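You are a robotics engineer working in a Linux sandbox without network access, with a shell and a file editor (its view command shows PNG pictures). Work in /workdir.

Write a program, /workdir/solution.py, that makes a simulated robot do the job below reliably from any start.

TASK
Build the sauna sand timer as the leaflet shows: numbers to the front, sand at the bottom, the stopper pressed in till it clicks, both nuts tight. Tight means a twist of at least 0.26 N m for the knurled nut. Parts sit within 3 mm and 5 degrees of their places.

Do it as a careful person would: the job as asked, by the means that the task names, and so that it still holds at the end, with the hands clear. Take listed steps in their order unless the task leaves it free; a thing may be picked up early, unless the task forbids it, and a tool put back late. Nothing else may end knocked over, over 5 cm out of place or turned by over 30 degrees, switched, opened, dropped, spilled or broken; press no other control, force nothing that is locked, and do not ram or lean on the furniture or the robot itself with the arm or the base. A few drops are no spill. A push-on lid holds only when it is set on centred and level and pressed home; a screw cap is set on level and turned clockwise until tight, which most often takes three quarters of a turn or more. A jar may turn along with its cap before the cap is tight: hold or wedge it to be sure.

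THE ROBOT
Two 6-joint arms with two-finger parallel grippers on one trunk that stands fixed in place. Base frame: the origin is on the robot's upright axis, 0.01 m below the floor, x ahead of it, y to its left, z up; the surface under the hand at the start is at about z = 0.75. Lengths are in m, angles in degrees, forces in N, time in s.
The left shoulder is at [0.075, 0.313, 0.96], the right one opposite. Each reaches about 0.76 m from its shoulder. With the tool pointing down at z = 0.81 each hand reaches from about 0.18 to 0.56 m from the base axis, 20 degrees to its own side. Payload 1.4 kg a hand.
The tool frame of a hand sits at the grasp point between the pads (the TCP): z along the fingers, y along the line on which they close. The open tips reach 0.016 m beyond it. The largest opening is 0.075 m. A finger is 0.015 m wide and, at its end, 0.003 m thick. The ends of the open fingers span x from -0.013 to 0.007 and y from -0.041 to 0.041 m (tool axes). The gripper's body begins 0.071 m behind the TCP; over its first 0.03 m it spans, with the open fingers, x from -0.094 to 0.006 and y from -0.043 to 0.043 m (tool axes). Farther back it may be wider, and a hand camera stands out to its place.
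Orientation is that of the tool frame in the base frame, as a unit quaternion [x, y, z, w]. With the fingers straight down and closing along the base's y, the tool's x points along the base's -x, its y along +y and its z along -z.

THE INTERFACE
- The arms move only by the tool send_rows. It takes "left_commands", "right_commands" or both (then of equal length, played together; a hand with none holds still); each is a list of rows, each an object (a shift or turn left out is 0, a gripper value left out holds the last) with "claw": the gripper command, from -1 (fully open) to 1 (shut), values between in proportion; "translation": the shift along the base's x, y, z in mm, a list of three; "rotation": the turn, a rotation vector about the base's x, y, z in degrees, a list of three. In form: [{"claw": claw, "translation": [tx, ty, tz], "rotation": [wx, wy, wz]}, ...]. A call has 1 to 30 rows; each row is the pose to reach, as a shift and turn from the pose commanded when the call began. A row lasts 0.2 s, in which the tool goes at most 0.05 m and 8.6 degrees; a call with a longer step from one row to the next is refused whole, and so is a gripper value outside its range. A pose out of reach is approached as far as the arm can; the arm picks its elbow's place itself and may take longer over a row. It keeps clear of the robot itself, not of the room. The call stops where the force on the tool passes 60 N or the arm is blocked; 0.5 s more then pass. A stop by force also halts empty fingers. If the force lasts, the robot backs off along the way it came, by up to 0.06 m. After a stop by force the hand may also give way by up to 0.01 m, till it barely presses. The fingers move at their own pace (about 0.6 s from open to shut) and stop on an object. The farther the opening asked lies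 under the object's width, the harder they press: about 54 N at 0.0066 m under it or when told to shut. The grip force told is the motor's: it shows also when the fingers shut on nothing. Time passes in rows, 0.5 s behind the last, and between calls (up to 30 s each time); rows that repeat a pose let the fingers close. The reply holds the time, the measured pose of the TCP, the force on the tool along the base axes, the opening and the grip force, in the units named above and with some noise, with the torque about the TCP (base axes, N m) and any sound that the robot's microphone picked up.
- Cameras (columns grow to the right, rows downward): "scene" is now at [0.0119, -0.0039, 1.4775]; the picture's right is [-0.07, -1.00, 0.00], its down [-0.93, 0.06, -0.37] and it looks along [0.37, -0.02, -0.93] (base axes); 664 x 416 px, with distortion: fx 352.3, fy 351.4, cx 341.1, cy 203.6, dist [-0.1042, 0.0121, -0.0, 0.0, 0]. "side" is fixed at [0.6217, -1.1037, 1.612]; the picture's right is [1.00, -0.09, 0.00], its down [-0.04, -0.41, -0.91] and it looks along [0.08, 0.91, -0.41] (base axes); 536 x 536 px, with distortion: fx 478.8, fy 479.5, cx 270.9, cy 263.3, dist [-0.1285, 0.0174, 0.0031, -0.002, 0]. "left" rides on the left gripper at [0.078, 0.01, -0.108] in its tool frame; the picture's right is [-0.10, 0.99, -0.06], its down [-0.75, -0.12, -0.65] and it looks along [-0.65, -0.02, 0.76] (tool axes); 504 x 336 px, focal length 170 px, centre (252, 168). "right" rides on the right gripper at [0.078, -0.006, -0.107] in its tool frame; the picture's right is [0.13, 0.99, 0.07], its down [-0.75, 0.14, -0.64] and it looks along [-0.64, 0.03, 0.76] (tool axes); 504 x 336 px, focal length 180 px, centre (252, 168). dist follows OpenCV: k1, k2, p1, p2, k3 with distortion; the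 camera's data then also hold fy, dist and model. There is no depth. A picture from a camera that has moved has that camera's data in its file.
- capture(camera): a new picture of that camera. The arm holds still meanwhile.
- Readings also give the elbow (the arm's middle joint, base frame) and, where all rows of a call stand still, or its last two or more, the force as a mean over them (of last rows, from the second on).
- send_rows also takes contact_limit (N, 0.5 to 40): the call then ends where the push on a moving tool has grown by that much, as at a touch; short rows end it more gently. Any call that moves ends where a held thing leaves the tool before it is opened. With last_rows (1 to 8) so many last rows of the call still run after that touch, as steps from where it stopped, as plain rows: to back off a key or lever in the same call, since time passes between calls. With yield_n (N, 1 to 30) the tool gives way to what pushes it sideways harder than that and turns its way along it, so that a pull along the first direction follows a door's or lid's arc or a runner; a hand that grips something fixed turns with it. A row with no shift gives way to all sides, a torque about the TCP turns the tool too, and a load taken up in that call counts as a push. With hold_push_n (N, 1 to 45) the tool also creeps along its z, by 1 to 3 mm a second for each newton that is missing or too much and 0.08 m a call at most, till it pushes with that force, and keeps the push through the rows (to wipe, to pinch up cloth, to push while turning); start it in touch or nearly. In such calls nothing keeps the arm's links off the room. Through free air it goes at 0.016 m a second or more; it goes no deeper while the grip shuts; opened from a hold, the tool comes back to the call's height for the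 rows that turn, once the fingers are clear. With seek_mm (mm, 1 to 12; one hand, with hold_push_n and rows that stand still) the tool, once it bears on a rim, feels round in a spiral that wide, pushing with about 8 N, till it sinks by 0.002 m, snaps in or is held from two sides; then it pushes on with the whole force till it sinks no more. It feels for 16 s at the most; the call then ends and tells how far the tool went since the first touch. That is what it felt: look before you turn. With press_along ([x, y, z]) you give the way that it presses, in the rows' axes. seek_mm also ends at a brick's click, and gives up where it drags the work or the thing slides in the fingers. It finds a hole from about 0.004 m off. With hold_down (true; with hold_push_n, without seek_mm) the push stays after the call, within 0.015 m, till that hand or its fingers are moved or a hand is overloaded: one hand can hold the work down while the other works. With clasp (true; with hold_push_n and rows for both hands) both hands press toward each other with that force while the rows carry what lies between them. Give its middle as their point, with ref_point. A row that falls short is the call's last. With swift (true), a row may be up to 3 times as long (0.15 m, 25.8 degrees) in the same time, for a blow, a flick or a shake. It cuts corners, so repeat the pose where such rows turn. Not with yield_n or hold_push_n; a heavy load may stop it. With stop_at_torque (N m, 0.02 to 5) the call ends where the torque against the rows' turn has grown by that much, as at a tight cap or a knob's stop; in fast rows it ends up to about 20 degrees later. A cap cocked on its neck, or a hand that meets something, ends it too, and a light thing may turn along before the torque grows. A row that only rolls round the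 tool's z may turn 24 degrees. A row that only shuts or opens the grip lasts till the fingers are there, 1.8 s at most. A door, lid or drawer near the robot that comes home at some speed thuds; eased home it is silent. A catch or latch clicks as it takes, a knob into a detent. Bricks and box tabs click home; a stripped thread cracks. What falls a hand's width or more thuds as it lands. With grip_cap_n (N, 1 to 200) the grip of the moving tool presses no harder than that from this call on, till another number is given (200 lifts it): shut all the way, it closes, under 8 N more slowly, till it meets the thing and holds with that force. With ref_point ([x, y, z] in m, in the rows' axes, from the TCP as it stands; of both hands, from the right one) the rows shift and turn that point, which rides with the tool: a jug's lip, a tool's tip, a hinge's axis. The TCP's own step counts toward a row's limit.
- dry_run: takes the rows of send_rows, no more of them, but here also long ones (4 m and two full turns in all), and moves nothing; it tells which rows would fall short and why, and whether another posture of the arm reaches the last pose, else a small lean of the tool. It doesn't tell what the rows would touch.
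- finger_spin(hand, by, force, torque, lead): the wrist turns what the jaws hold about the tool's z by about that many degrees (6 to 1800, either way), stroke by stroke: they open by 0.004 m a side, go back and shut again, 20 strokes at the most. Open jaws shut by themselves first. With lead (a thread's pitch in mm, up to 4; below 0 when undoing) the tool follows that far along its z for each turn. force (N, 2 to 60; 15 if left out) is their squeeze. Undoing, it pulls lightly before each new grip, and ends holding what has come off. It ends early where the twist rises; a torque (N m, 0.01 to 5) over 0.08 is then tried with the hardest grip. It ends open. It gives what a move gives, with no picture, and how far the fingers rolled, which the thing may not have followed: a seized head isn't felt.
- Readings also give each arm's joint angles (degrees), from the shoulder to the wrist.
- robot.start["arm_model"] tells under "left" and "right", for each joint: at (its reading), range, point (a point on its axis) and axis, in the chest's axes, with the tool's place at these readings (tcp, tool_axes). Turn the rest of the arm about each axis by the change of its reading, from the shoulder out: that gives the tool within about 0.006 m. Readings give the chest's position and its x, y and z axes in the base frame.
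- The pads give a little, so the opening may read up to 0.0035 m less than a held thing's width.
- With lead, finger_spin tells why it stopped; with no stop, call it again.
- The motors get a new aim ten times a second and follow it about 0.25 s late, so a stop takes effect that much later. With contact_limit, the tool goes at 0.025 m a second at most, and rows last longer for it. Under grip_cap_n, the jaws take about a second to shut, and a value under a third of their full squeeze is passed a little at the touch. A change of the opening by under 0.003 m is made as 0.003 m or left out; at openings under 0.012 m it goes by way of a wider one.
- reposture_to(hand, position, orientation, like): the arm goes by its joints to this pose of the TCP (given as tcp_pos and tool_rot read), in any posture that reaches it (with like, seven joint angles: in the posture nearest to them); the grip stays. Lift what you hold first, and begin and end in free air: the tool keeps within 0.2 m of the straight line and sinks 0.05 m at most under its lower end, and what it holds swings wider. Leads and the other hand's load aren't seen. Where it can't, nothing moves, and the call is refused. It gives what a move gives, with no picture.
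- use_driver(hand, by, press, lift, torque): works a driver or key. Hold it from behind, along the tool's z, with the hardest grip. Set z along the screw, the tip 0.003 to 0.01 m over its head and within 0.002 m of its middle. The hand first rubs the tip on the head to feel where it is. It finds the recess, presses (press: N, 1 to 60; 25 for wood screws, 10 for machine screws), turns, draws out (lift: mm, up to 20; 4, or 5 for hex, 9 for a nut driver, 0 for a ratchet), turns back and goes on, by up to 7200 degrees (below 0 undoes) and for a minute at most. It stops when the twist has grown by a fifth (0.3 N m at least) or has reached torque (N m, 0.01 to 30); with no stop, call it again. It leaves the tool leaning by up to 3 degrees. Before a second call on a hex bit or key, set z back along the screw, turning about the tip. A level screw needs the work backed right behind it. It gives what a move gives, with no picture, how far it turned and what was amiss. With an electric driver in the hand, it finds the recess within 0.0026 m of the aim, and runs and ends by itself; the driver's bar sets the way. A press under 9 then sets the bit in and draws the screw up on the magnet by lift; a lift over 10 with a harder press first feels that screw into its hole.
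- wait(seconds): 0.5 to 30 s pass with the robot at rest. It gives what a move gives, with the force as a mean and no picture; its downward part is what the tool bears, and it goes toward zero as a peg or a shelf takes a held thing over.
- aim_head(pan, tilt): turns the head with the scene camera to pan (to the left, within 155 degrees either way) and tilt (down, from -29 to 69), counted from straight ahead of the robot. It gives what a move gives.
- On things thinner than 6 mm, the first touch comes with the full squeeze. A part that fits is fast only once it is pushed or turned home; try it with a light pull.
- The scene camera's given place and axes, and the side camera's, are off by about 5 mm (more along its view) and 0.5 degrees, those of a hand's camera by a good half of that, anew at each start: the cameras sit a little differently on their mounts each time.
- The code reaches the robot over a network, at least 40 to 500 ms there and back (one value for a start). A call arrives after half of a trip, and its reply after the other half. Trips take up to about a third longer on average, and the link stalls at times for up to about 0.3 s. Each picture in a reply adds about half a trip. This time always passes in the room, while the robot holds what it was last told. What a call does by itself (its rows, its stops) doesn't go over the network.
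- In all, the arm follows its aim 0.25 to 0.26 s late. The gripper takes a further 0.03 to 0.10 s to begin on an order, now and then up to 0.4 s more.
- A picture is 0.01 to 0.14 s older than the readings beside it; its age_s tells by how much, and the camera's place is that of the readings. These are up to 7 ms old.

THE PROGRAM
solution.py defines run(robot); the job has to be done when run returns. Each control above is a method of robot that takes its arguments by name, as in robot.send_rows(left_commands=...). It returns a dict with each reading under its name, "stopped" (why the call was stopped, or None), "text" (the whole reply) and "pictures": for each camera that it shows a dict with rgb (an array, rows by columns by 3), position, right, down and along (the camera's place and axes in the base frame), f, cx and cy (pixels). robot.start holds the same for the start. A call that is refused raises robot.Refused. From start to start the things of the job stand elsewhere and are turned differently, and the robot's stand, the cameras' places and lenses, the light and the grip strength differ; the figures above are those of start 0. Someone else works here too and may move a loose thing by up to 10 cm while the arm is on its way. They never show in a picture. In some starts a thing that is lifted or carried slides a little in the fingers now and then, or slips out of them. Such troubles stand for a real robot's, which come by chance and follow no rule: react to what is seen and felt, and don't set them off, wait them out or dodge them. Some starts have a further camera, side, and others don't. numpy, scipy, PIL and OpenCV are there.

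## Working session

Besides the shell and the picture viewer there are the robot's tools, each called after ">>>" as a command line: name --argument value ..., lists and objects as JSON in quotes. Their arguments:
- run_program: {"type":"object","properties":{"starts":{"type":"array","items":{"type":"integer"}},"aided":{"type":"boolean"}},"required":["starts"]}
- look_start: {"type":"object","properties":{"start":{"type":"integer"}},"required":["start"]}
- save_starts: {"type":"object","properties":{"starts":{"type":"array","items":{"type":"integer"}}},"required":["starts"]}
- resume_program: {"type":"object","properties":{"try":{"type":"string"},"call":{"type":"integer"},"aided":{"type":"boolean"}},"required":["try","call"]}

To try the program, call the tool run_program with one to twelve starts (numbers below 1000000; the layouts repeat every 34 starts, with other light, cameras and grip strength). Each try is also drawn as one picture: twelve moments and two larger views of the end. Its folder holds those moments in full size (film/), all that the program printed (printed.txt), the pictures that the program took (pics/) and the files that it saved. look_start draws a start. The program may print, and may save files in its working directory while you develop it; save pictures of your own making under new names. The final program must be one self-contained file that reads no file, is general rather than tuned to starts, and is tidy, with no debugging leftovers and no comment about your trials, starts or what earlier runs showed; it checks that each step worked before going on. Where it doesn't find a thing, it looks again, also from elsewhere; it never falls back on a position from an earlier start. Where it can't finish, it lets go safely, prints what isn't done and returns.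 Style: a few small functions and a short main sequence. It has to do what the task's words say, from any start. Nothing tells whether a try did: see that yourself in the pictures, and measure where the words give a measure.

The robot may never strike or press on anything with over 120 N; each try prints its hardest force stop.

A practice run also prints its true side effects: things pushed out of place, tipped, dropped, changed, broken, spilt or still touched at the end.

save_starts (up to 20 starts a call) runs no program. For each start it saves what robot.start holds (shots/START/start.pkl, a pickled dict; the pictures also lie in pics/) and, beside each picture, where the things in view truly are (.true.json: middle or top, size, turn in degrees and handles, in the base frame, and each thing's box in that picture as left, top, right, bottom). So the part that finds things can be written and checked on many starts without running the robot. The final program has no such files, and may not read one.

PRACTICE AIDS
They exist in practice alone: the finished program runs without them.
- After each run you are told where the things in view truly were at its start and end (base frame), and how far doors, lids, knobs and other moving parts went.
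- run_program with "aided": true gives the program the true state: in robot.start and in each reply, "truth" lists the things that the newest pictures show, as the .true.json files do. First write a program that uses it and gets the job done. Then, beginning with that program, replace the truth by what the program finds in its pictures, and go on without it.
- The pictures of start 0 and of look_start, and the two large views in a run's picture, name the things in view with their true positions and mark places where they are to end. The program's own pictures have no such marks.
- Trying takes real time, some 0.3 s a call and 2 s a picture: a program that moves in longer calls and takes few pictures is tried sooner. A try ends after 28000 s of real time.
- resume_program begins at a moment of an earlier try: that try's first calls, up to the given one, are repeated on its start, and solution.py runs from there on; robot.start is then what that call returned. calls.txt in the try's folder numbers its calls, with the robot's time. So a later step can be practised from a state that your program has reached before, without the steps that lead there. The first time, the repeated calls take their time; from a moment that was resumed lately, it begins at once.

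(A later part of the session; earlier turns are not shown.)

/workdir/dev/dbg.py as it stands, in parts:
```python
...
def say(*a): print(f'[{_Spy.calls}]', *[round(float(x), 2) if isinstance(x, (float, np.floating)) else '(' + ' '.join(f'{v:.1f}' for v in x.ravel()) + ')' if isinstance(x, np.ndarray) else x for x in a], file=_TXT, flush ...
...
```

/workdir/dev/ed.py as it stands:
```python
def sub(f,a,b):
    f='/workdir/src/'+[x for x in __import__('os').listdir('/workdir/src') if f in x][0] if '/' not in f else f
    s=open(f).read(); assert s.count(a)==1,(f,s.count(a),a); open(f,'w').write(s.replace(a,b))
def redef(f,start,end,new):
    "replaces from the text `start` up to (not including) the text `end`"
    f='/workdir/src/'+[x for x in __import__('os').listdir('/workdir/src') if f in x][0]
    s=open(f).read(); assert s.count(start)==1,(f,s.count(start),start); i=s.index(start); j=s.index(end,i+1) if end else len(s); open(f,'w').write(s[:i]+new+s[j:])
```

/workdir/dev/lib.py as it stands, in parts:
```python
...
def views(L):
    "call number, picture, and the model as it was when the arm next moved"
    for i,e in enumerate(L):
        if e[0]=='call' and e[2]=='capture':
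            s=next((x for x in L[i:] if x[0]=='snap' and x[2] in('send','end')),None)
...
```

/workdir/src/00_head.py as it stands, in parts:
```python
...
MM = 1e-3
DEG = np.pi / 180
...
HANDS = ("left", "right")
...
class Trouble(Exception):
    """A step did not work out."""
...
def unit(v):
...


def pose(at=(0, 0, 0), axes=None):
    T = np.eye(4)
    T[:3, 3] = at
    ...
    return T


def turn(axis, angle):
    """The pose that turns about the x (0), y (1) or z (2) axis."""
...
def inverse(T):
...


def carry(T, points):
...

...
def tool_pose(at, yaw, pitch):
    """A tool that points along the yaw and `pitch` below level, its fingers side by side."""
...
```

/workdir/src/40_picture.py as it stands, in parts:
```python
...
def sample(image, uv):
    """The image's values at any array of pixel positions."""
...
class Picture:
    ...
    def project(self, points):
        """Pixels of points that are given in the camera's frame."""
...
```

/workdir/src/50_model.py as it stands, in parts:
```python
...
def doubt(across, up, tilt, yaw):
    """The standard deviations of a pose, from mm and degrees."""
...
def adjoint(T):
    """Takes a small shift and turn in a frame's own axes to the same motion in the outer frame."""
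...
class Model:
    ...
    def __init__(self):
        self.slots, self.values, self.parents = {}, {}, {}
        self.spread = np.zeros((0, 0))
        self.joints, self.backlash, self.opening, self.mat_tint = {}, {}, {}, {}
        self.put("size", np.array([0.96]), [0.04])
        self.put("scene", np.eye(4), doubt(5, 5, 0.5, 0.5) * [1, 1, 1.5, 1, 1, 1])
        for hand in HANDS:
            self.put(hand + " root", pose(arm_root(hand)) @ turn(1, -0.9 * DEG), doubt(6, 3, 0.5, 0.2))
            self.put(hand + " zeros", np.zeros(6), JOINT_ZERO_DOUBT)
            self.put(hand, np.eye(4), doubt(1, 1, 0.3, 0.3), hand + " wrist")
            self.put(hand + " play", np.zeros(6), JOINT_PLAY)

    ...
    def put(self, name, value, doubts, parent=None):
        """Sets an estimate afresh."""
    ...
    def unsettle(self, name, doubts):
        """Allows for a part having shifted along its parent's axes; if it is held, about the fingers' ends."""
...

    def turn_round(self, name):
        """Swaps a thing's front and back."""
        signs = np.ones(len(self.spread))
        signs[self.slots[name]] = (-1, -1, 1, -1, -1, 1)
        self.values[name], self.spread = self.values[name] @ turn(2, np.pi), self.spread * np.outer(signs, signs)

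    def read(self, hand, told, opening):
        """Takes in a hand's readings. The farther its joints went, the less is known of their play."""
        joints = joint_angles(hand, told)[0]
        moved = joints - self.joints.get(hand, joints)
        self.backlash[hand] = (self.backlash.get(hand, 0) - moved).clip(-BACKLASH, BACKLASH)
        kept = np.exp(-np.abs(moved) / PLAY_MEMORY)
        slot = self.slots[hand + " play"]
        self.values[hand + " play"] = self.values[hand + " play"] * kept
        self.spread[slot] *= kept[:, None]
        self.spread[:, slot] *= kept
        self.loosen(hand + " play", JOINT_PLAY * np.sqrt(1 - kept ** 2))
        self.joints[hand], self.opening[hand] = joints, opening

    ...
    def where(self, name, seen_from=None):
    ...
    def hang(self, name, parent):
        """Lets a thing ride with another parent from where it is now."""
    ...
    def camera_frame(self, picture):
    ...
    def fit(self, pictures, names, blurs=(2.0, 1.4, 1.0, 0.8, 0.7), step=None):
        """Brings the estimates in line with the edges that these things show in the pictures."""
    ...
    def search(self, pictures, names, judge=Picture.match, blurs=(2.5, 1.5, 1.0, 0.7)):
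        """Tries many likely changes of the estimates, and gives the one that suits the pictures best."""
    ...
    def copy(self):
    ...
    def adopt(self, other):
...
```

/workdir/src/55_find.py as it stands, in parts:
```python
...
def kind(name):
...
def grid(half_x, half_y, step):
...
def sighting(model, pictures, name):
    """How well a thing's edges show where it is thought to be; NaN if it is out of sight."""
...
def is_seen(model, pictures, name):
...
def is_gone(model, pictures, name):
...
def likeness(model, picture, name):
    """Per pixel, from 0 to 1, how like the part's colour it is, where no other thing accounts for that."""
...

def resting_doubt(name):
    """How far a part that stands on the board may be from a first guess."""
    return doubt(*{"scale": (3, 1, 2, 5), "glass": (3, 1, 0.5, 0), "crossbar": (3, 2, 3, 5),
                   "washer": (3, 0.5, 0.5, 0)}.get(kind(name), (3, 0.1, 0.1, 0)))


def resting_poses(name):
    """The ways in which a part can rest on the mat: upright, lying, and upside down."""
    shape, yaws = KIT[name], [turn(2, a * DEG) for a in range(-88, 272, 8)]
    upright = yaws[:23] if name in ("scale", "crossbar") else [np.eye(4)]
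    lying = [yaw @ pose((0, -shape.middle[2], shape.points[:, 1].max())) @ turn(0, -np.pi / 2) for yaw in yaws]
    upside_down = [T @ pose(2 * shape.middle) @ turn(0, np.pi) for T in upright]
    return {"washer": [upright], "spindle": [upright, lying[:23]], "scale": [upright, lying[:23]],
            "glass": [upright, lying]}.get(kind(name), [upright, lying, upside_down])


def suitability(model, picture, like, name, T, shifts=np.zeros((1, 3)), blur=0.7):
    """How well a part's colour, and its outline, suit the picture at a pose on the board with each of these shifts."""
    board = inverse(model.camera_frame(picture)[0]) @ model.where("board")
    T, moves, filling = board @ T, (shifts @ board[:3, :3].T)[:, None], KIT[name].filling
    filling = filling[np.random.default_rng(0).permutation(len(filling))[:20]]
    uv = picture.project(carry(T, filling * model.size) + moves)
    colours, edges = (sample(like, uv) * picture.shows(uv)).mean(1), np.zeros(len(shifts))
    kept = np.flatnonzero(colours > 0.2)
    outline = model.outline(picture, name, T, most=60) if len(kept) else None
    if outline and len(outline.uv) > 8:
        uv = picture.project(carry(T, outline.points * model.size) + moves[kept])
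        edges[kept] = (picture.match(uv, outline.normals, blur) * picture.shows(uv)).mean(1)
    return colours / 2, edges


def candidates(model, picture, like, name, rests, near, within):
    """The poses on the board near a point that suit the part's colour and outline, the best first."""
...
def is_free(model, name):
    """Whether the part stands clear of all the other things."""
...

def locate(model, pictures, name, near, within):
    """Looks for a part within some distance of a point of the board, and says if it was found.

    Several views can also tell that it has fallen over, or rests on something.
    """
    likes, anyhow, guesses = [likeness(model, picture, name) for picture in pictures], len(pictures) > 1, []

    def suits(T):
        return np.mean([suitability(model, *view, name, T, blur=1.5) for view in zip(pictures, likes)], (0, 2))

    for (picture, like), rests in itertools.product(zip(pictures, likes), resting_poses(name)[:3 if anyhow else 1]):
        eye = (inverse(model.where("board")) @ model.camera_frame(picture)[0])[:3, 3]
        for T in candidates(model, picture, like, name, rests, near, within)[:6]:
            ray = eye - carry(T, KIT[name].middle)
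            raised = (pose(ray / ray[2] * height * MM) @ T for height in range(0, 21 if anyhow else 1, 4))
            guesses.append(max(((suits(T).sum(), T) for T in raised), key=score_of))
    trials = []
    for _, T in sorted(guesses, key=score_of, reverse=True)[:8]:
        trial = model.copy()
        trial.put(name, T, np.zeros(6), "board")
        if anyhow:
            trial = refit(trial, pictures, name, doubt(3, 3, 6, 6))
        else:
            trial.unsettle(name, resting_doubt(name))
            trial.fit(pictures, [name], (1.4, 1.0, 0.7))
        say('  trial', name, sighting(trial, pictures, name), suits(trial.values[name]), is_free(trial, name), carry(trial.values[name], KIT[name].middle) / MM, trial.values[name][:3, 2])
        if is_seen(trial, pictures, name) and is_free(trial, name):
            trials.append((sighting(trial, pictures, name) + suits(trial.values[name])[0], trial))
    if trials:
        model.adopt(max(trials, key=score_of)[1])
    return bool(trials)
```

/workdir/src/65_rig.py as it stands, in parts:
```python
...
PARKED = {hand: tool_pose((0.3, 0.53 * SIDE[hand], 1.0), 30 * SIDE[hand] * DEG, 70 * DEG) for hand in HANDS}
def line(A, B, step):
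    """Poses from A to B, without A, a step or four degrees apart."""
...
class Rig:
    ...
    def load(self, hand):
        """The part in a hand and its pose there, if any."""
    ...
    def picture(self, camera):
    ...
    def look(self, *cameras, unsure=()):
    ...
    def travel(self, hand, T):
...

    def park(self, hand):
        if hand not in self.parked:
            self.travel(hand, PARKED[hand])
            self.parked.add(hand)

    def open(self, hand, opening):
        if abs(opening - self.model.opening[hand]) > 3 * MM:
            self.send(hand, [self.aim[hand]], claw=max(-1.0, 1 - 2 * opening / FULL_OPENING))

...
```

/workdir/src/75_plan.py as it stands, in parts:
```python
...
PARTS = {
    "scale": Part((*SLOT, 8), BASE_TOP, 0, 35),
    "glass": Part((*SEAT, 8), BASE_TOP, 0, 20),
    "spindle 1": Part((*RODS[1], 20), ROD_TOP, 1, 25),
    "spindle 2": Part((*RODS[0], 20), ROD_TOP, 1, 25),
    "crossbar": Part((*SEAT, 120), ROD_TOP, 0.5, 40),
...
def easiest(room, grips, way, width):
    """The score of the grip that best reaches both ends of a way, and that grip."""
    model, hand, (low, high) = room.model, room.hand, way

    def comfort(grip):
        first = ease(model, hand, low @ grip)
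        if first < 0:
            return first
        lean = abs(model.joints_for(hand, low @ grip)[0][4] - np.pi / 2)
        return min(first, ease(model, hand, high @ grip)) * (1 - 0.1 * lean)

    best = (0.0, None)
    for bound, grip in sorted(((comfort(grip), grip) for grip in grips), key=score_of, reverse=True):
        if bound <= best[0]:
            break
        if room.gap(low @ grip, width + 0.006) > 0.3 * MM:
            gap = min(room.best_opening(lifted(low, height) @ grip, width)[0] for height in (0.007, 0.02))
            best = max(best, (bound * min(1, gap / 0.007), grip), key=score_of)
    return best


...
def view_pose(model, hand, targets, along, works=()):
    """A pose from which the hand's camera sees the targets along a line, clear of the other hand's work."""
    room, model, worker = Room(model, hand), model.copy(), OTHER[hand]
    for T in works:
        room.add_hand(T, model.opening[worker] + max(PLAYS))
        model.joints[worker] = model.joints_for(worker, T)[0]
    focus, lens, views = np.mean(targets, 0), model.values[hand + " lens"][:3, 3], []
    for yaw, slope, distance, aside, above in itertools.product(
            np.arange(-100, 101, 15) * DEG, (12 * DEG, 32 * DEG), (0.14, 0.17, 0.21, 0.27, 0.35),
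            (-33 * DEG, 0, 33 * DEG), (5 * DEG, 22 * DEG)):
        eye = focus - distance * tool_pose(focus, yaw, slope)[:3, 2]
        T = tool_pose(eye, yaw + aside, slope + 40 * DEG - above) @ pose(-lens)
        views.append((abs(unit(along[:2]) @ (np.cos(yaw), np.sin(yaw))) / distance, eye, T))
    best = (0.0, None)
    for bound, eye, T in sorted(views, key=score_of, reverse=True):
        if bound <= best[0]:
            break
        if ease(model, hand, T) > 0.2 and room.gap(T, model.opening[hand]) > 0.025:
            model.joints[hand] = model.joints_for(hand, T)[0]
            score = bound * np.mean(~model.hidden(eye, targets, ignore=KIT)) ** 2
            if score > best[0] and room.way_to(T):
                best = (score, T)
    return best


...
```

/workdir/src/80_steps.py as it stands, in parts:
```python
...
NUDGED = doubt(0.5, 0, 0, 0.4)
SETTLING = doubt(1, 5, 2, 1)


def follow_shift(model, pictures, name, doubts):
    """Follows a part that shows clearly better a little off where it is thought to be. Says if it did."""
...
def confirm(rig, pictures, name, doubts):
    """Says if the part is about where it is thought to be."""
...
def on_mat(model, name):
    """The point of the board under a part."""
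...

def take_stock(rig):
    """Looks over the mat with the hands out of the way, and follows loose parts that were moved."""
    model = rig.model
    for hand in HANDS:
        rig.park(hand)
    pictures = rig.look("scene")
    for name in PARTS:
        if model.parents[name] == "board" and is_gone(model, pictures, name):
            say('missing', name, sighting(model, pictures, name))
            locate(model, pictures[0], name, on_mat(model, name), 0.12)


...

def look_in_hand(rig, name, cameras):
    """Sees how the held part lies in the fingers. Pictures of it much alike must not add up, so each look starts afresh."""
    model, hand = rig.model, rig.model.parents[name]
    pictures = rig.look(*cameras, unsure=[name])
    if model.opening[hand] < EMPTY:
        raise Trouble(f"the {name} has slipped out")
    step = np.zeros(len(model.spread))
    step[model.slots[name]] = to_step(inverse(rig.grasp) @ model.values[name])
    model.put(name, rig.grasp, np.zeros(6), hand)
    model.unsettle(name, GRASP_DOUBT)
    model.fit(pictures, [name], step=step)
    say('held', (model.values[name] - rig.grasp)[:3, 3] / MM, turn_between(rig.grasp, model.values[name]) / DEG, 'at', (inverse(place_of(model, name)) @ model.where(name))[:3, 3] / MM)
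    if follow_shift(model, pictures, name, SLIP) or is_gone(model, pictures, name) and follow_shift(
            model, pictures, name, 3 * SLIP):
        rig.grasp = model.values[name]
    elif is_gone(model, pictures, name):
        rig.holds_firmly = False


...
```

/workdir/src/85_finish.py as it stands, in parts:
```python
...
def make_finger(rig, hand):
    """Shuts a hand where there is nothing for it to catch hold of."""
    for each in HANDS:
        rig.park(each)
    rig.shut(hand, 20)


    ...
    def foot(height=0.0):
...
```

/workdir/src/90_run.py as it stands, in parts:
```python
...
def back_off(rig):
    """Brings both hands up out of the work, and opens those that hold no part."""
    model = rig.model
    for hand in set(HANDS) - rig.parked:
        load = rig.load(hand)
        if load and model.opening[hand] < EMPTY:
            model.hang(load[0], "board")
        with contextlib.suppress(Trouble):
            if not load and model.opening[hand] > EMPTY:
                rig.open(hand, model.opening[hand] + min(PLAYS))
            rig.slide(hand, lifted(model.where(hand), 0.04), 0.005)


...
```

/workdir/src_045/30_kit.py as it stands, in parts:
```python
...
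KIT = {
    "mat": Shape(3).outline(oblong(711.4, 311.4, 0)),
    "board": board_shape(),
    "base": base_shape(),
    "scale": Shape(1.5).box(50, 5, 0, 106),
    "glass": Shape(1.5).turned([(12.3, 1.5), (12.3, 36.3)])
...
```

```bash
cd /workdir/dev; cat build.py c.py d.py dbg.py lib.py ed.py t_loc.py t_plan.py brief.sh; ls /workdir/runs | tail
```

```text
# build.py [final] | [extra.py] [resume RUN CALL [RUN CALL ...]]
import sys,glob,pickle,zlib,base64,re
a=sys.argv[1:]; s=''.join(open(f).read() for f in sorted(glob.glob('/workdir/src/*.py')))
if 'final' in a:
    s=re.sub(r'^ *say\(.*\n','',s,flags=re.M).rstrip()+'\n'
else:
    for f in a:
        if f.endswith('.py'): s+='\n'+open(f).read()
    st={}
    if 'resume' in a:
      r=a[a.index('resume')+1:]
      for run,c in zip(r[::2],r[1::2]):
        L=pickle.load(open(f'/workdir/runs/{run}/log.pkl','rb'))
        e=[x for x in L if x[0]=='snap' and x[1]==int(c) and x[2] not in('send','pic')] or [x for x in L if x[0]=='snap' and x[1]==int(c)]
        clock=[x[4]['clock'] for x in L if x[0]=='call' and x[1]<=int(c) and 'clock' in x[4]][-1]
        st[clock]=base64.b64encode(zlib.compress(pickle.dumps((e[-1][1],e[-1][3],e[-1][4])))).decode(); print('state',e[-1][2],clock); del L
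    s+=f'\n_STATE={st!r}\n_TRACE="survey mount take insert press tighten search_for read_scale confirm set_down locate back_off straighten rock_back prod_scale come_close".split()\n'+open('/workdir/dev/dbg.py').read()
open('/workdir/solution.py','w').write(s); compile(s,'s','exec')
MINUTES = 65; TROUBLES = 4
MINUTES = 50; TROUBLES = 40; TRIES = 3; DROP = list(PARTS); SKIP = [8, 10, 11]

# ---- practice harness
import pickle, time, traceback, base64, zlib, os
np.set_printoptions(precision=2, suppress=True, linewidth=200)
_LOG = []; _TXT = open('log.txt', 'w')
def say(*a): print(f'[{_Spy.calls}]', *[round(float(x), 2) if isinstance(x, (float, np.floating)) else '(' + ' '.join(f'{v:.1f}' for v in x.ravel()) + ')' if isinstance(x, np.ndarray) else x for x in a], file=_TXT, flush=True)
_T0 = time.time(); _TROUBLES = [0]; _SC = [0]
class _Spy:
    calls = 0
    def __init__(s, robot): s.r = robot; s.extra = 'clock' not in robot.start; s.start = robot.wait(seconds=0.5) if s.extra else robot.start; s.Refused = robot.Refused
    def __getattr__(s, n):
        def f(**kw):
            if time.time() - _T0 > 60 * globals().get('MINUTES', 45) or _TROUBLES[0] > globals().get('TROUBLES', 2): raise RuntimeError('cap')
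            o = getattr(s.r, n)(**kw); _Spy.calls += 1
            if n == 'capture' and o.get('truth'):
                for t in o['truth']:
                    if t['name'] == 'minute scale' and _RIG[0].model.parents.get('scale') == 'base' and _SC[-1] != (t['centre'], t['tilt']): _SC.append((t['centre'], t['tilt'])); say('TRUE scale', *_SC[-1])
            _LOG.append(('call', _Spy.calls, n, kw, dict(o)))
            if n != 'capture':
                extra = [l for l in o['text'].split('\n') if not l.startswith(('clock', 'left_', 'right_', 'chest', 'head pan', 'left joints', 'right joints', 'truth'))]
                if extra: say('TEXT', extra)
            return o
        return f
_RIG = [None]
def snap(tag):
    rig = _RIG[0]; d = {k: v for k, v in vars(rig).items() if k not in ('robot', 'model', 'reply')}
    _LOG.append(('snap', _Spy.calls, tag, copy.deepcopy(vars(rig.model)), copy.deepcopy(d)))
_send = Rig.send
def _s(self, *a, **k):
    snap('send'); return _send(self, *a, **k)
Rig.send = _s
_pic = Rig.picture
def _p(self, *a, **k):
    snap('pic'); return _pic(self, *a, **k)
Rig.picture = _p
_init = Rig.__init__
def _i(self, robot):
    _init(self, robot); _RIG[0] = self
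    if _STATE:
        _Spy.calls, m, d = pickle.loads(zlib.decompress(base64.b64decode(_STATE[min(_STATE, key=lambda c: abs(c - robot.start['clock']))]))); vars(self.model).update(m); vars(self).update(d); self.take_in(robot.start); _Spy.calls += robot.extra
Rig.__init__ = _i
def _trace(name):
    g = globals()[name]
    def f(*a, **k):
        args = [x for x in a if isinstance(x, str)]; t = time.process_time(); snap(name + ' ' + ' '.join(args)); say('>', name, *args, *([f'{(time.time() - _T0) / 60:.1f} min'] if name in ('mount', 'tighten', 'straighten') else [])); _TROUBLES[0] += name == 'back_off'
        try: r = g(*a, **k)
        except Trouble as e: say('!', name, *args, e); raise
        if isinstance(r, (bool, np.bool_)): say('<', name, *args, r)
        return r
    globals()[name] = f; f.__name__ = name
for _n in _TRACE:
    if _n in globals(): _trace(_n)
STEPS = [(n, s and globals()[s.__name__]) for n, s in STEPS]
_survey, _fit, _STEP, _insert = survey, fit, [0], insert
def survey(rig):
    if 'board' not in rig.model.values: _survey(rig)
def fit(rig, name, finish):
    _STEP[0] += 1
    if _STEP[0] <= getattr(rig, 'stage', 0) or _STEP[0] in globals().get('SKIP', ()): return
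    if 'DROP' in globals():
        try: _fit(rig, name, None)
        except Trouble:
            for h in HANDS:
                if rig.load(h): let_go(rig, rig.load(h)[0])
    else: _fit(rig, name, finish)
    rig.stage = _STEP[0]
def insert(rig, name, spin):
    if name in globals().get('DROP', ()):
        DROP.remove(name); hand = rig.model.parents[name]; d = np.random.default_rng(_Spy.calls).normal(size=2) * 0.006
        rig.slide(hand, pose((*d, 0.03)) @ rig.model.where(hand)); rig.open(hand, rig.model.opening[hand] + 0.008)
        rig.slide(hand, lifted(rig.model.where(hand), 0.07), 0.02); rig.shut(hand, 20); raise Trouble('DROPPED')
    _insert(rig, name, spin)
_run = run
def run(robot):
    _LOG.append(('call', 0, 'start', {}, dict(robot.start)))
    try: _run(_Spy(robot))
    except Exception: say(traceback.format_exc()); print(traceback.format_exc()[-200:])
    finally:
        snap('end'); say('cpu', round(time.process_time())); pickle.dump(_LOG, open('log.pkl', 'wb'))
import sys; sys.path.insert(0,'/workdir/dev')
from u import *
import time
say=print
for _f in sorted(glob.glob('/workdir/src/*.py')): exec(compile(open(_f).read(),_f,'exec'))
def tpose(o,h): return pose(o[h+'_tcp_pos'],Rotation.from_quat(o[h+'_tool_rot']).as_matrix())
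def draw(m,p,names,s=3,box=None):
    im=cv2.resize((255*(p.rgb[...,::-1]/255)**.7).astype(np.uint8),None,fx=s,fy=s,interpolation=cv2.INTER_CUBIC)
    for o in m.outlines([p],names):
        for u in o.uv: cv2.circle(im,tuple((((u+.5)*s-.5)*16).astype(int)),8 if s<4 else 20,(255,0,255),-1,cv2.LINE_AA,4)
    if box is not None:
        c=p.project(carry(inverse(m.camera_frame(p)[0]),box[0]))*s; im=cv2.getRectSubPix(im,box[1],tuple(np.round(c)+.5))
    return im if p.camera=='scene' else im[::-1,::-1].copy()

def rundir(r): return sorted(glob.glob(f'/workdir/runs/{r}'))[-1] if '_' in r else sorted(glob.glob(f'/workdir/runs/*_start{r}'))[-1]
def load(r): return pickle.load(open(rundir(r)+'/log.pkl','rb'))
def model_of(e):
    m=Model(); vars(m).update(copy.deepcopy(e[3])); return m
def views(L):
    "call number, picture, and the model as it was when the arm next moved"
    for i,e in enumerate(L):
        if e[0]=='call' and e[2]=='capture':
            s=next((x for x in L[i:] if x[0]=='snap' and x[2] in('send','end')),None)
            yield e[1],(lambda e=e:Picture(e[3]['camera'],e[4]['pictures'][e[3]['camera']])),s,e[4].get('truth')
def true_err(m,TT):
    out={}
    for n in KIT:
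        c=[T for t,T in TT.items() if kind(t)==kind(n)]
        if n in m.values and c and n not in('board','base'):
            E=m.where(n,'base'); out[n]=min(((E[:3,3]-(inverse(TT['base'])@T)[:3,3])*1000 for T in c),key=np.linalg.norm)
    return out
def rig_at(L,c,tag=None):
    e=[x for x in L if x[0]=='snap' and x[1]==c and (tag is None or x[2].startswith(tag))][-1]
    rig=Rig.__new__(Rig); rig.model=model_of(e); vars(rig).update(copy.deepcopy(e[4])); rig.drive=lambda h,p,**k: print('drive',h,len(p)); return rig
def why(rig,hand,T):
    model,room,load=rig.model,Room(rig.model,hand),rig.load(hand)
    gap=lambda at,l=load: room.gap(lifted(at,-SAG),model.opening[hand],l)
    print('ends',[(e[:3,3],gap(e),gap(e,None)) for e in (model.where(hand),T)])
    for height in room.floor+np.arange(0.05,0.4,0.04):
        path=route(model,hand,T,height); print(round(height-room.floor,2),[int(1000*gap(model.hand_at(hand,j))) for j in path])
def sub(f,a,b):
    f='/workdir/src/'+[x for x in __import__('os').listdir('/workdir/src') if f in x][0] if '/' not in f else f
    s=open(f).read(); assert s.count(a)==1,(f,s.count(a),a); open(f,'w').write(s.replace(a,b))
def redef(f,start,end,new):
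    "replaces from the text `start` up to (not including) the text `end`"
    f='/workdir/src/'+[x for x in __import__('os').listdir('/workdir/src') if f in x][0]
    s=open(f).read(); assert s.count(start)==1,(f,s.count(start),start); i=s.index(start); j=s.index(end,i+1) if end else len(s); open(f,'w').write(s[:i]+new+s[j:])
# t_loc.py RUN name calls...   (the last one is the state used)
from lib import *
import lib
np.set_printoptions(precision=2,suppress=True,linewidth=200)
def go(L,n,calls,v=False):
    lib.say=print if v else lambda *a:0
    ps=[]
    for c,pic,s,tr in sorted((x for x in views(L) if x[0] in calls),key=lambda x:calls.index(x[0])):
        s=next(x for x in L[[i for i,e in enumerate(L) if e[0]=='call' and e[1]==c][0]:] if x[0]=='snap' and x[2]!='pic')
        m=model_of(s); p=pic(); p.over_board=inverse(m.where('board'))@m.camera_frame(p)[0]; ps.append(p)
        TT=[t for t in tr if kind(n) in t['name'].split()] if c==calls[0] else TT
    t=time.time(); near=on_mat(m,n); ok=locate(m,ps,n,near,0.18); mid=carry(m.where(n),KIT[n].middle*m.size)
    tt=min(TT,key=lambda t:np.linalg.norm(t['centre']-mid))
    print(n,calls,ok,(mid-tt['centre'])/MM,'tilt',np.arccos(m.where(n)[2,2].clip(-1,1))//DEG,tt['tilt'],[round(sighting(m,[p],n),2) for p in ps],round(time.time()-t),'s')
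if __name__=='__main__':
    L=load('046_start48')
    for n,c in (('scale',[83,86,80]),('glass',[128,132,125]),('spindle 1',[196,200,192]),('crossbar',[329,333,326]),('washer 1',[485,489,482])): go(L,n,c)
    L=load('046_start49')
    for n,c in (('scale',[47,50,44]),('glass',[113,117,110]),('spindle 2',[227,243,224]),('crossbar',[279,283,276])): go(L,n,c)
from lib import *
import lib
def truth_model(i):
    TT,k=layout(i); m=Model(); m.values['size'][0]=k
    for h in HANDS: m.read(h,PARKED[h],.075); m.put(h+' lens',pose((.078,0,-.108),np.array([[0,1,0],[-.76,0,-.65],[-.65,0,.76]]).T),doubt(1,1,1,1),h)
    m.put('board',TT['board'],doubt(1,1,1,1))
    for a in('spindle','washer','nut'):
        if (inverse(TT['board'])@TT[a+' 1'])[0,3]**2>(inverse(TT['board'])@TT[a+' 2'])[0,3]**2: TT[a+' 1'],TT[a+' 2']=TT[a+' 2'],TT[a+' 1']
    TT['crossbar'][2,3]=TT['board'][2,3]+.008*k
    for n in list(KIT)[2:]: m.put(n,inverse(TT['board'])@TT[n],doubt(1,1,1,1),'board')
    return m
def pit(T): return round(np.degrees(np.arcsin(-T[2,2])))
if __name__=='__main__':
  lib.say=lambda *a:0
  for i in map(int,sys.argv[1:]):
    m=truth_model(i); t0=time.time(); out=[]
    for n in list(PARTS)[:int(os.environ.get("N",99))]:
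        s=n[:2]+':'
        try:
            for leg in range(4):
                g=choose_grip(m,n); s+=f'{g.hand[0]}{g.score*100:.0f}/{pit(g.pose)}'+('w' if n=='crossbar' and g.width<.03 else 'f' if g.width<.006 else '')
                m.put(n,inverse(g.pose),np.zeros(6),g.hand); m.opening[g.hand]=g.width
                if best_spin(m,n,way_in(m,n))[0]>.05: break
                at=inverse(m.where('board'))@choose_stopover(m,n); m.put(n,at,np.zeros(6),'board'); s+=f'>{at[0,3]*1000:.0f},{heading(at)/DEG:.0f}>'
        except Trouble as e: s+='FAIL'
        m.put(n,pose(np.array(PARTS[n].place)*MM*m.size),doubt(1,1,1,1),'base')
        if n=='stopper': h,T=steepest_pose(m,carry(m.where(n),UP*.023*m.size)); s+=f'[{h[0]}{pit(T)}]'
        if 'nut' in n: h,S=longest_stroke(m,n); s+=f'[{h[0]}{pit(S[0])},{len(S)*6}]'
        out.append(s)
    print(f'{i:2d}',' '.join(out),f'{time.time()-t0:.0f}s',flush=True)
for s in "$@"; do d=$(ls -d /workdir/runs/*_start$s | tail -1); echo == $d; python3 - $d/log.txt <<'P'
import sys,re
out=[];taps=0
for l in open(sys.argv[1]):
    l=l.rstrip(); b=l.split('] ',1)[-1].strip()
    if re.match(r'> (mount|tighten|straighten|press)',b): out.append('\n'+l.replace('> ','').replace(' min','m'))
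    elif b.startswith('grip'): w=b.split(); out.append(f'{w[-5][0]}{w[-4]}/{float(w[-1]):.0f}')
    elif b.startswith('tap'): out.append('t')
    elif b.startswith('turned') and '(' not in b.split()[1]: out.append('.')
    elif b.startswith('SHIFTED'): out.append('SH'+re.search(r'\(.*?\)',b)[0])
    elif b.startswith('placed'): out.append(b.split(' base')[0][7:])
    elif b.startswith('TRUE'): out.append('TRUE'+b.split()[-1])
    elif b.startswith('lean '): out.append('L'+b.split()[1])
    elif b.startswith('press '): out.append(b.split()[1])
    elif re.match(r'!|TEXT|STUCK|missing|wound|stroke|Traceback|\w*Error|> (rock|prod|search|set_down)|cpu|marks|view 0',b): out.append(l[:110])
print(' '.join(out).replace('t t','tt').replace('t t','tt').replace('. .','..').replace('. .','..'))
P
done
043_start1
044_start28
045_start46
045_start47
046_start48
046_start49
a_1
a_28
b_1
b_28
```

```bash
cd /workdir/runs; ls | wc -l; grep -l "no longer there\|slipped out" */log.txt | while read f; do echo $f; grep -h "missing\|no longer there\|slipped out" $f | head -5 | cut -c1-120; done; echo; grep -c missing */log.txt | grep -v ":0"; du -sh /workdir/runs; df -h /workdir | tail -1
```

```text
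34
030_start1/log.txt
[81] missing scale 0.1
[87] ! read_scale the scale is no longer there
[99] ! read_scale the scale is no longer there
[105] missing scale 0.18
[111] ! read_scale the scale is no longer there
046_start48/log.txt
[80] missing scale -0.2
[86] ! read_scale the scale is no longer there
[86] ! mount scale the scale is no longer there
[92] missing scale 0.14
[125] missing glass 0.1
046_start49/log.txt
[44] missing scale -0.0
[110] missing glass 0.05
[171] missing spindle 1 0.06
[216] missing spindle 2 0.0
[219] ! take spindle 2 the spindle 2 is no longer there

030_start1/log.txt:2
045_start47/log.txt:1
046_start48/log.txt:10
046_start49/log.txt:18
3.4G	/workdir/runs
/dev/vda        252G  5.0G   77G   7% /
```

```bash
cd /workdir/dev; export OMP_NUM_THREADS=1 OPENBLAS_NUM_THREADS=1; cat show.py; python show.py 046_start48 80 87 scale 5 raw; grep -n "marks" ../runs/04[56]*/log.txt
```

```text
# show.py RUN first last [thing[:z_mm] zoom] [raw]  -> pics/b.png
from lib import *
a=[x for x in sys.argv[1:] if x not in('raw','both')]; L=load(a[0]); ims=[];lab=[]
for c,pic,s,tr in views(L):
    if int(a[1])<=c<=int(a[2]):
        m=model_of(s); p=pic()
        for names in ([['mat'],m.things()] if 'both' in sys.argv else [['mat']] if 'raw' in sys.argv else [m.things()]):
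            if len(a)>3:
                n,*z=a[3].split(':'); at=np.array([float(x) for x in (['0','0']+z)[-3:]])*MM if z else KIT[n].middle
                ims.append(draw(m,p,names,float(a[4]),(carry(m.where(n),at*m.size),(360,360))))
            else: ims.append(cv2.resize(draw(m,p,names,1.4),(705,470)))
            lab.append(f'{c} {p.camera}')
mont(ims,4 if len(a)>3 else 2,'/workdir/pics/b.png',lab)
../runs/045_start46/log.txt:28:[23] marks 1.0 0.03
../runs/045_start46/log.txt:63:[58] marks 1.0 0.15
../runs/045_start47/log.txt:28:[23] marks 1.0 0.02
../runs/046_start48/log.txt:28:[23] marks 1.0 0.02
../runs/046_start48/log.txt:62:[55] marks -1.0 0.04
../runs/046_start48/log.txt:112:[99] marks 1.0 0.35
../runs/046_start49/log.txt:28:[23] marks 1.0 0.02
../runs/046_start49/log.txt:60:[50] marks 1.0 0.02
```

View /workdir/pics/b.png

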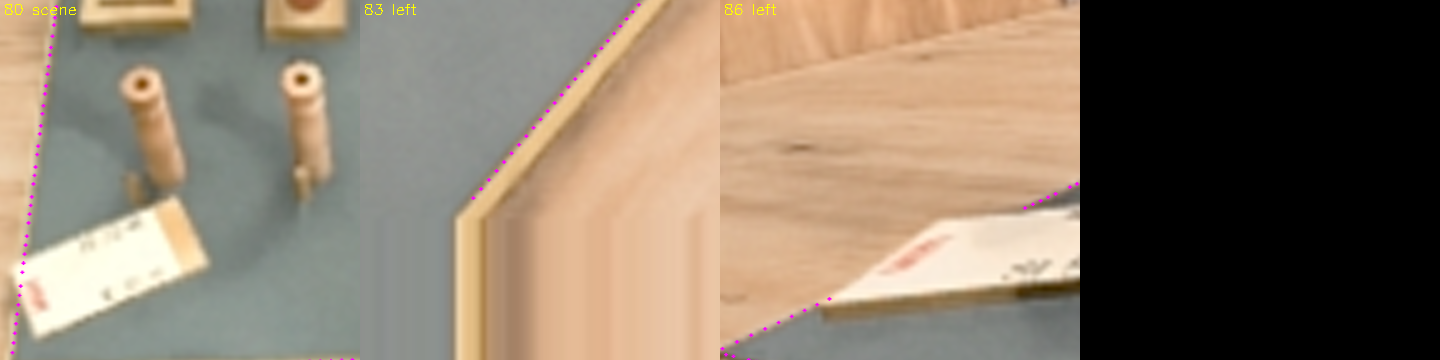

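```bash
cd /workdir/dev; export OMP_NUM_THREADS=1 OPENBLAS_NUM_THREADS=1; grep -h "marks" ../runs/*/log.txt | awk '{print $4}' | sort -n | tr '\n' ' '; echo
cat > /tmp/e1.py <<'E'
from ed import *
redef('model','    def turn_round','    def read(','''    def turn_round(self, name, axis):
        """Swaps a thing's two ends or faces, by half a turn about an axis through its middle."""
        middle = KIT[name].middle * self.size
        half, change = pose(middle) @ turn(axis, np.pi) @ pose(-middle), np.eye(len(self.spread))
        change[self.slots[name], self.slots[name]] = adjoint(half)
        self.values[name], self.spread = self.values[name] @ half, change @ self.spread @ change.T

''')
redef('plan','''    focus, lens, views =''','''    best = (0.0, None)
    for bound, eye''','''    focus, lens, views = np.mean(targets, 0), model.values[hand + " lens"][:3, 3], []
    distances = [d for d in (0.14, 0.17, 0.21, 0.27, 0.35) if d > 2.2 * np.linalg.norm(targets - focus, axis=1).max()]
    for yaw, slope, distance, aside, above in itertools.product(
            range(-100, 101, 15), (12, 32, 52), distances, (-33, 0, 33), (5, 22)):
        sight = tool_pose(focus, yaw * DEG, slope * DEG)[:3, 2]
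        eye = focus - distance * sight
        T = tool_pose(eye, (yaw + aside) * DEG, (slope + 40 - above) * DEG) @ pose(-lens)
        views.append((abs(unit(along) @ sight) / distance, eye, T))
''')
redef('find','def resting_poses','def suitability','''def resting_poses(name):
    """The ways in which a part can rest on the mat: upright, and lying."""
    shape, yaws = KIT[name], [turn(2, a * DEG) for a in range(-88, 272, 8)]
    upright = yaws[:23] if name in ("scale", "crossbar") else [np.eye(4)]
    lying = [yaw @ pose((0, -shape.middle[2], shape.points[:, 1].max())) @ turn(0, -np.pi / 2) for yaw in yaws]
    return [upright, {"washer": [], "spindle": lying[:23], "scale": lying[:23]}.get(kind(name), lying)]


''')
sub('find','resting_poses(name)[:3 if anyhow else 1]','resting_poses(name)[:1 + anyhow]')
sub('find','''    for _, T in sorted(guesses, key=score_of, reverse=True)[:8]:
''','''    for T in [T for _, T in sorted(guesses, key=score_of, reverse=True)[:8]] + [model.values.get(name)] * anyhow:
''')
redef('steps','def take_stock','def look_in_hand','''def bring_camera(rig, targets, along):
    """Brings a hand's camera to where it sees some points along a line. Gives that hand."""
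    score, T, hand = max(((*view_pose(rig.model, hand, targets, along), hand) for hand in HANDS), key=score_of)
    if not score:
        raise Trouble("no camera gets close enough")
    rig.travel(hand, T)
    return hand


def come_close(rig, name, along):
    return bring_camera(rig, carry(rig.model.where(name), KIT[name].corners * rig.model.size), along)


def search_for(rig, name, overview):
    """Looks for a part from either side: where it was last, and then all over the mat."""
    model, last = rig.model, on_mat(rig.model, name)
    for near in (last, *sorted(MAT_REGIONS, key=lambda region: np.linalg.norm(region - last))):
        pictures, targets = [overview], carry(model.where("board"), near + grid(0.081, 0.081, 0.04))
        for side in (1, -1):
            with contextlib.suppress(Trouble):
                pictures += rig.look(bring_camera(rig, targets, np.array((0.6, side, -1.3))), unsure=[name])
                pictures[-1].over_board = inverse(model.where("board")) @ model.camera_frame(pictures[-1])[0]
            rig.park(*HANDS)
        if locate(model, pictures, name, near, 0.18):
            return
    raise Trouble(f"the {name} is nowhere to be seen")


def take_stock(rig, wanted):
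    """Looks over the mat with the hands out of the way, and searches for loose parts that have left their spots."""
    model = rig.model
    rig.park(*HANDS)
    pictures = rig.look("scene")
    for name in PARTS:
        if name == wanted and (rig.after_mishap or is_gone(model, pictures, name)):
            search_for(rig, name, *pictures)
        elif model.parents[name] == "board" and is_gone(model, pictures, name):
            say('missing', name, sighting(model, pictures, name))
            locate(model, pictures, name, on_mat(model, name), 0.12)


def print_on_scale(model, picture):
    """Which face of the scale shows (1 for the front), how clear its print is, and how much whiter its top than its foot."""
    T = inverse(model.camera_frame(picture)[0]) @ model.where("scale")
    side = -np.sign(inverse(T)[1, 3])
    face = (grid(21, 50, 1)[:, [0, 2, 1]] + (0, -2.5 * side, 53)).reshape(101, 43, 3) * MM * model.size
    _, blue, shade = sample(picture.tint, picture.project(carry(T, face))).transpose(2, 0, 1)
    marks = cv2.morphologyEx(shade[21:78], cv2.MORPH_BLACKHAT, np.ones((11, 1)))
    return side, np.percentile(marks, 90), np.median(blue[-7:]) - np.median(blue[:7])


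def read_scale(rig):
    """Looks at a face of the scale from close by, to tell its front from its back and its top from its foot."""
    model = rig.model
    pictures = rig.look(come_close(rig, "scale", model.where("scale")[:3, 1]))
    if not confirm(rig, pictures, "scale", doubt(5, 0.5, 2, 8)):
        raise Trouble("the scale is no longer there")
    side, marks, whiter = print_on_scale(model, *pictures)
    say('marks', side, marks, whiter)
    if (marks > PRINTED) != (side > 0):
        model.turn_round("scale", 2)
    if marks > PRINTED and whiter < -0.12:
        model.turn_round("scale", 1)


''')
sub('steps','''SETTLING = doubt(1, 5, 2, 1)
''','''SETTLING = doubt(1, 5, 2, 1)
PRINTED = 0.055
MAT_REGIONS = np.array([(x, y, 0) for x in (-0.26, 0, 0.26) for y in (-0.11, 0.09)])
''')
redef('rig','    def park(','    def open(','''    def park(self, *hands):
        for hand in hands:
            if hand not in self.parked:
                self.travel(hand, PARKED[hand])
                self.parked.add(hand)

''')
sub('finish','''    for each in HANDS:
        rig.park(each)
''','''    rig.park(*HANDS)
''')
sub('90_run','''        for hand in HANDS:
            rig.park(hand)
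        print(''','''        rig.park(*HANDS)
        print(''')
sub('90_run','''            model.hang(load[0], "board")
''','''            model.put(load[0], pose(on_mat(model, load[0])), resting_doubt(load[0]), "board")
''')
E
PYTHONPATH=. python /tmp/e1.py; ls; ls ../shots | wc -l
```

```text
0.01 0.01 0.01 0.02 0.02 0.02 0.02 0.03 0.03 0.04 0.11 0.12 0.12 0.12 0.15 0.15 0.35 
a5.py
a5b.py
brief.sh
build.py
c.py
cal.py
cal2.py
cmp.py
d.py
dbg.py
e1.py
ed.py
err.py
fing.py
fing2.py
gaps.py
geom.py
jerr.py
jerr2.py
jl.py
kin.py
kp.py
lib.py
m1.py
m1c.py
m2.py
m3.py
m4.py
mont.py
par.json
path.py
pnp.py
reach.py
rect.py
sfm.py
show.py
slim.py
t1.py
t2.py
t3.py
t4.py
t5.py
t6.py
t7.py
t_bar.py
t_board.py
t_cb.py
t_cb2.py
t_conf.py
t_face.py
t_find.py
t_loc.py
t_plan.py
t_prod.py
tr.py
u.py
x1.py
x2.py
x3.py
x4.py
x5.py
xlib.py
zoom.py
48
```

```bash
cd /workdir/dev; export OMP_NUM_THREADS=1 OPENBLAS_NUM_THREADS=1
cat > /tmp/e1.py <<'E'
from ed import *
sub('steps','PRINTED = 0.055','PRINTED = 0.065')
redef('find','def resting_doubt','def resting_poses','''def resting_doubt(name):
    """How far a part that rests on the board may be from a first guess."""
    ups_and_tilts = {"scale": (1, 2), "glass": (1, 0.5), "crossbar": (2, 3), "washer": (0.5, 0.5)}
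    return doubt(3, *ups_and_tilts.get(kind(name), (0.1, 0.1)), 5)


''')
redef('find','def locate',None,'''def locate(model, pictures, name, near, within):
    """Looks for a part within some distance of a point of the board, and says if it was found.

    Several views can also tell that it has fallen over, or that something props it up.
    """
    views, anyhow = [(picture, likeness(model, picture, name)) for picture in pictures], len(pictures) > 1
    resting, propped, trials = [], [], []

    def suits(T):
        return np.mean([suitability(model, *view, name, T, blur=1.5) for view in views], (0, 2))

    def best_of(poses, count):
        return sorted(poses, key=lambda T: -suits(T).sum())[:count]

    for (picture, like), rests in itertools.product(views, resting_poses(name)[:1 + anyhow]):
        eye = (inverse(model.where("board")) @ model.camera_frame(picture)[0])[:3, 3]
        for T in candidates(model, picture, like, name, rests, near, within)[:6]:
            ray = eye - carry(T, KIT[name].middle)
            resting.append(T)
            propped += best_of([pose(ray / ray[2] * height * MM) @ T for height in range(0, 21 * anyhow, 4)], 1)
    propped = best_of(propped, 6) + [model.values[name]] if anyhow else []
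    for poses, doubts, liking in ((best_of(resting, 6), resting_doubt(name), 0.06), (propped, doubt(3, 3, 6, 6), 0)):
        for T in poses:
            trial = model.copy()
            trial.put(name, T, np.zeros(6), "board")
            trial.unsettle(name, doubts)
            trial.fit(pictures, [name], (1.4, 1.0, 0.7), trial.search(pictures, [name]) if anyhow else None)
            say('  trial', name, liking, sighting(trial, pictures, name), suits(trial.values[name]), is_free(trial, name), carry(trial.values[name], KIT[name].middle) / MM, trial.values[name][:3, 2]) if anyhow else 0
            if is_seen(trial, pictures, name) and is_free(trial, name):
                trials.append((sighting(trial, pictures, name) + suits(trial.values[name])[0] + liking, trial))
    if trials:
        model.adopt(max(trials, key=score_of)[1])
    return bool(trials)


''')
E
PYTHONPATH=. python /tmp/e1.py; python t_loc.py; cat t_find.py
```

```text
scale [83, 86, 80] True [-1.2  -0.54  1.73] tilt 89.0 90 [np.float64(0.97), np.float64(0.88), np.float64(0.91)] 23 s
glass [128, 132, 125] True [-0.23 -0.47 -0.34] tilt 1.0 0 [np.float64(0.49), np.float64(0.56), np.float64(0.25)] 4 s
spindle 1 [196, 200, 192] True [-1.03  0.29  2.07] tilt 90.0 90 [np.float64(0.85), np.float64(0.91), np.float64(0.69)] 7 s
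crossbar [329, 333, 326] True [ 0.23 -0.2   1.78] tilt 0.0 0 [np.float64(0.84), np.float64(0.75), np.float64(0.73)] 10 s
washer 1 [485, 489, 482] True [1.19 0.57 0.33] tilt 1.0 0 [np.float64(0.89), np.float64(0.88), np.float64(0.83)] 1 s
scale [47, 50, 44] True [-10.78   1.69   4.56] tilt 4.0 6 [np.float64(0.65), np.float64(0.79), np.float64(0.67)] 29 s
glass [113, 117, 110] True [-8.89  0.34  1.93] tilt 0.0 0 [np.float64(0.54), np.float64(0.69), np.float64(0.42)] 18 s
spindle 2 [227, 243, 224] False [ 50.1  103.    41.63] tilt 0.0 90 [np.float64(0.02), np.float64(-0.02), np.float64(-0.01)] 10 s
crossbar [279, 283, 276] True [-8.18  1.69  1.08] tilt 0.0 0 [np.float64(0.86), np.float64(0.83)] 23 s
from lib import *
import copy
res={}
for i in range(0,36):
    o=start(i); m=Model(); TT,k=layout(i)
    for h in HANDS: m.read(h,tpose(o,h),.075)
    p=Picture('scene',o['pictures']['scene'])
    m.put('board',pose((.47,.04,.752))@turn(2,-np.pi/2),doubt(70,8,0,9)*[1.5,1,1,1,1,1])
    for bl in((14,8,4,2),(6,4,2,1.5)): m.shift(m.values,m.search(p,['mat'],p.mat_edge,bl))
    m.put('board',m.values['board'],doubt(8,8,0,1))
    for bl in((4,3,2,1.5),): m.shift(m.values,m.search(p,['mat'],p.mat_edge,bl))
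    m.put('base',pose((0,.0335*m.size,0)),doubt(1,0,0,.4),'board')
    m.fit(p,['board','base'],step=m.search(p,['board','base'])); note_mat_tint(m,p)
    for n in('scale','glass','spindle 1','crossbar','stopper','washer 1','nut 1'):
        t0=time.time(); z={'crossbar':8,'washer 1':8}.get(n,0)*MM
        C=candidates(m,p,n,[lifted(r,z) for r in resting_poses(n,False)]); t1=time.time()-t0
        tr=[(inverse(TT['board'])@T)[:2,3]*m.size/k for t,T in TT.items() if kind(t)==kind(n)]
        best=[(0,0,-1)]*len(tr); false=(0,0,-1); seen=[]
        for c,T in C:
            if any(np.linalg.norm(T[:2,3]-s)<.012 for s in seen): continue
            seen.append(T[:2,3])
            if len(seen)>8: break
            m2=copy.deepcopy(m); m2.put(n,T,doubt(2,0,0,4),'board'); m2.fit(p,[n],(1.4,1,.7)); s=sighting(m2,p,[n]) or 0
            d=[np.linalg.norm(m2.values[n][:2,3]-t) for t in tr]; r=(round(float(s+.5*c),2),round(float(s),2),len(seen))
            if min(d)<.008: best[np.argmin(d)]=max(best[np.argmin(d)],r)
            elif min(d)>.03: false=max(false,r+(tuple((T[:2,3]*1000).round().tolist()),))
        res.setdefault(n,[]).append((i,min(best),false,t1))
for n,L in res.items():
    print(n,'time',np.mean([x[3] for x in L]).round(2),'true',np.percentile([x[1][:2] for x in L if x[1][0]],[0,10,50],0).T.tolist(),'false',np.percentile([x[2][:2] for x in L],[50,90,100],0).T.tolist())
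    print('   bad',[(x[0],x[1][0],x[2][0],x[2][-1]) for x in L if x[1][0]<x[2][0]+.05])
```

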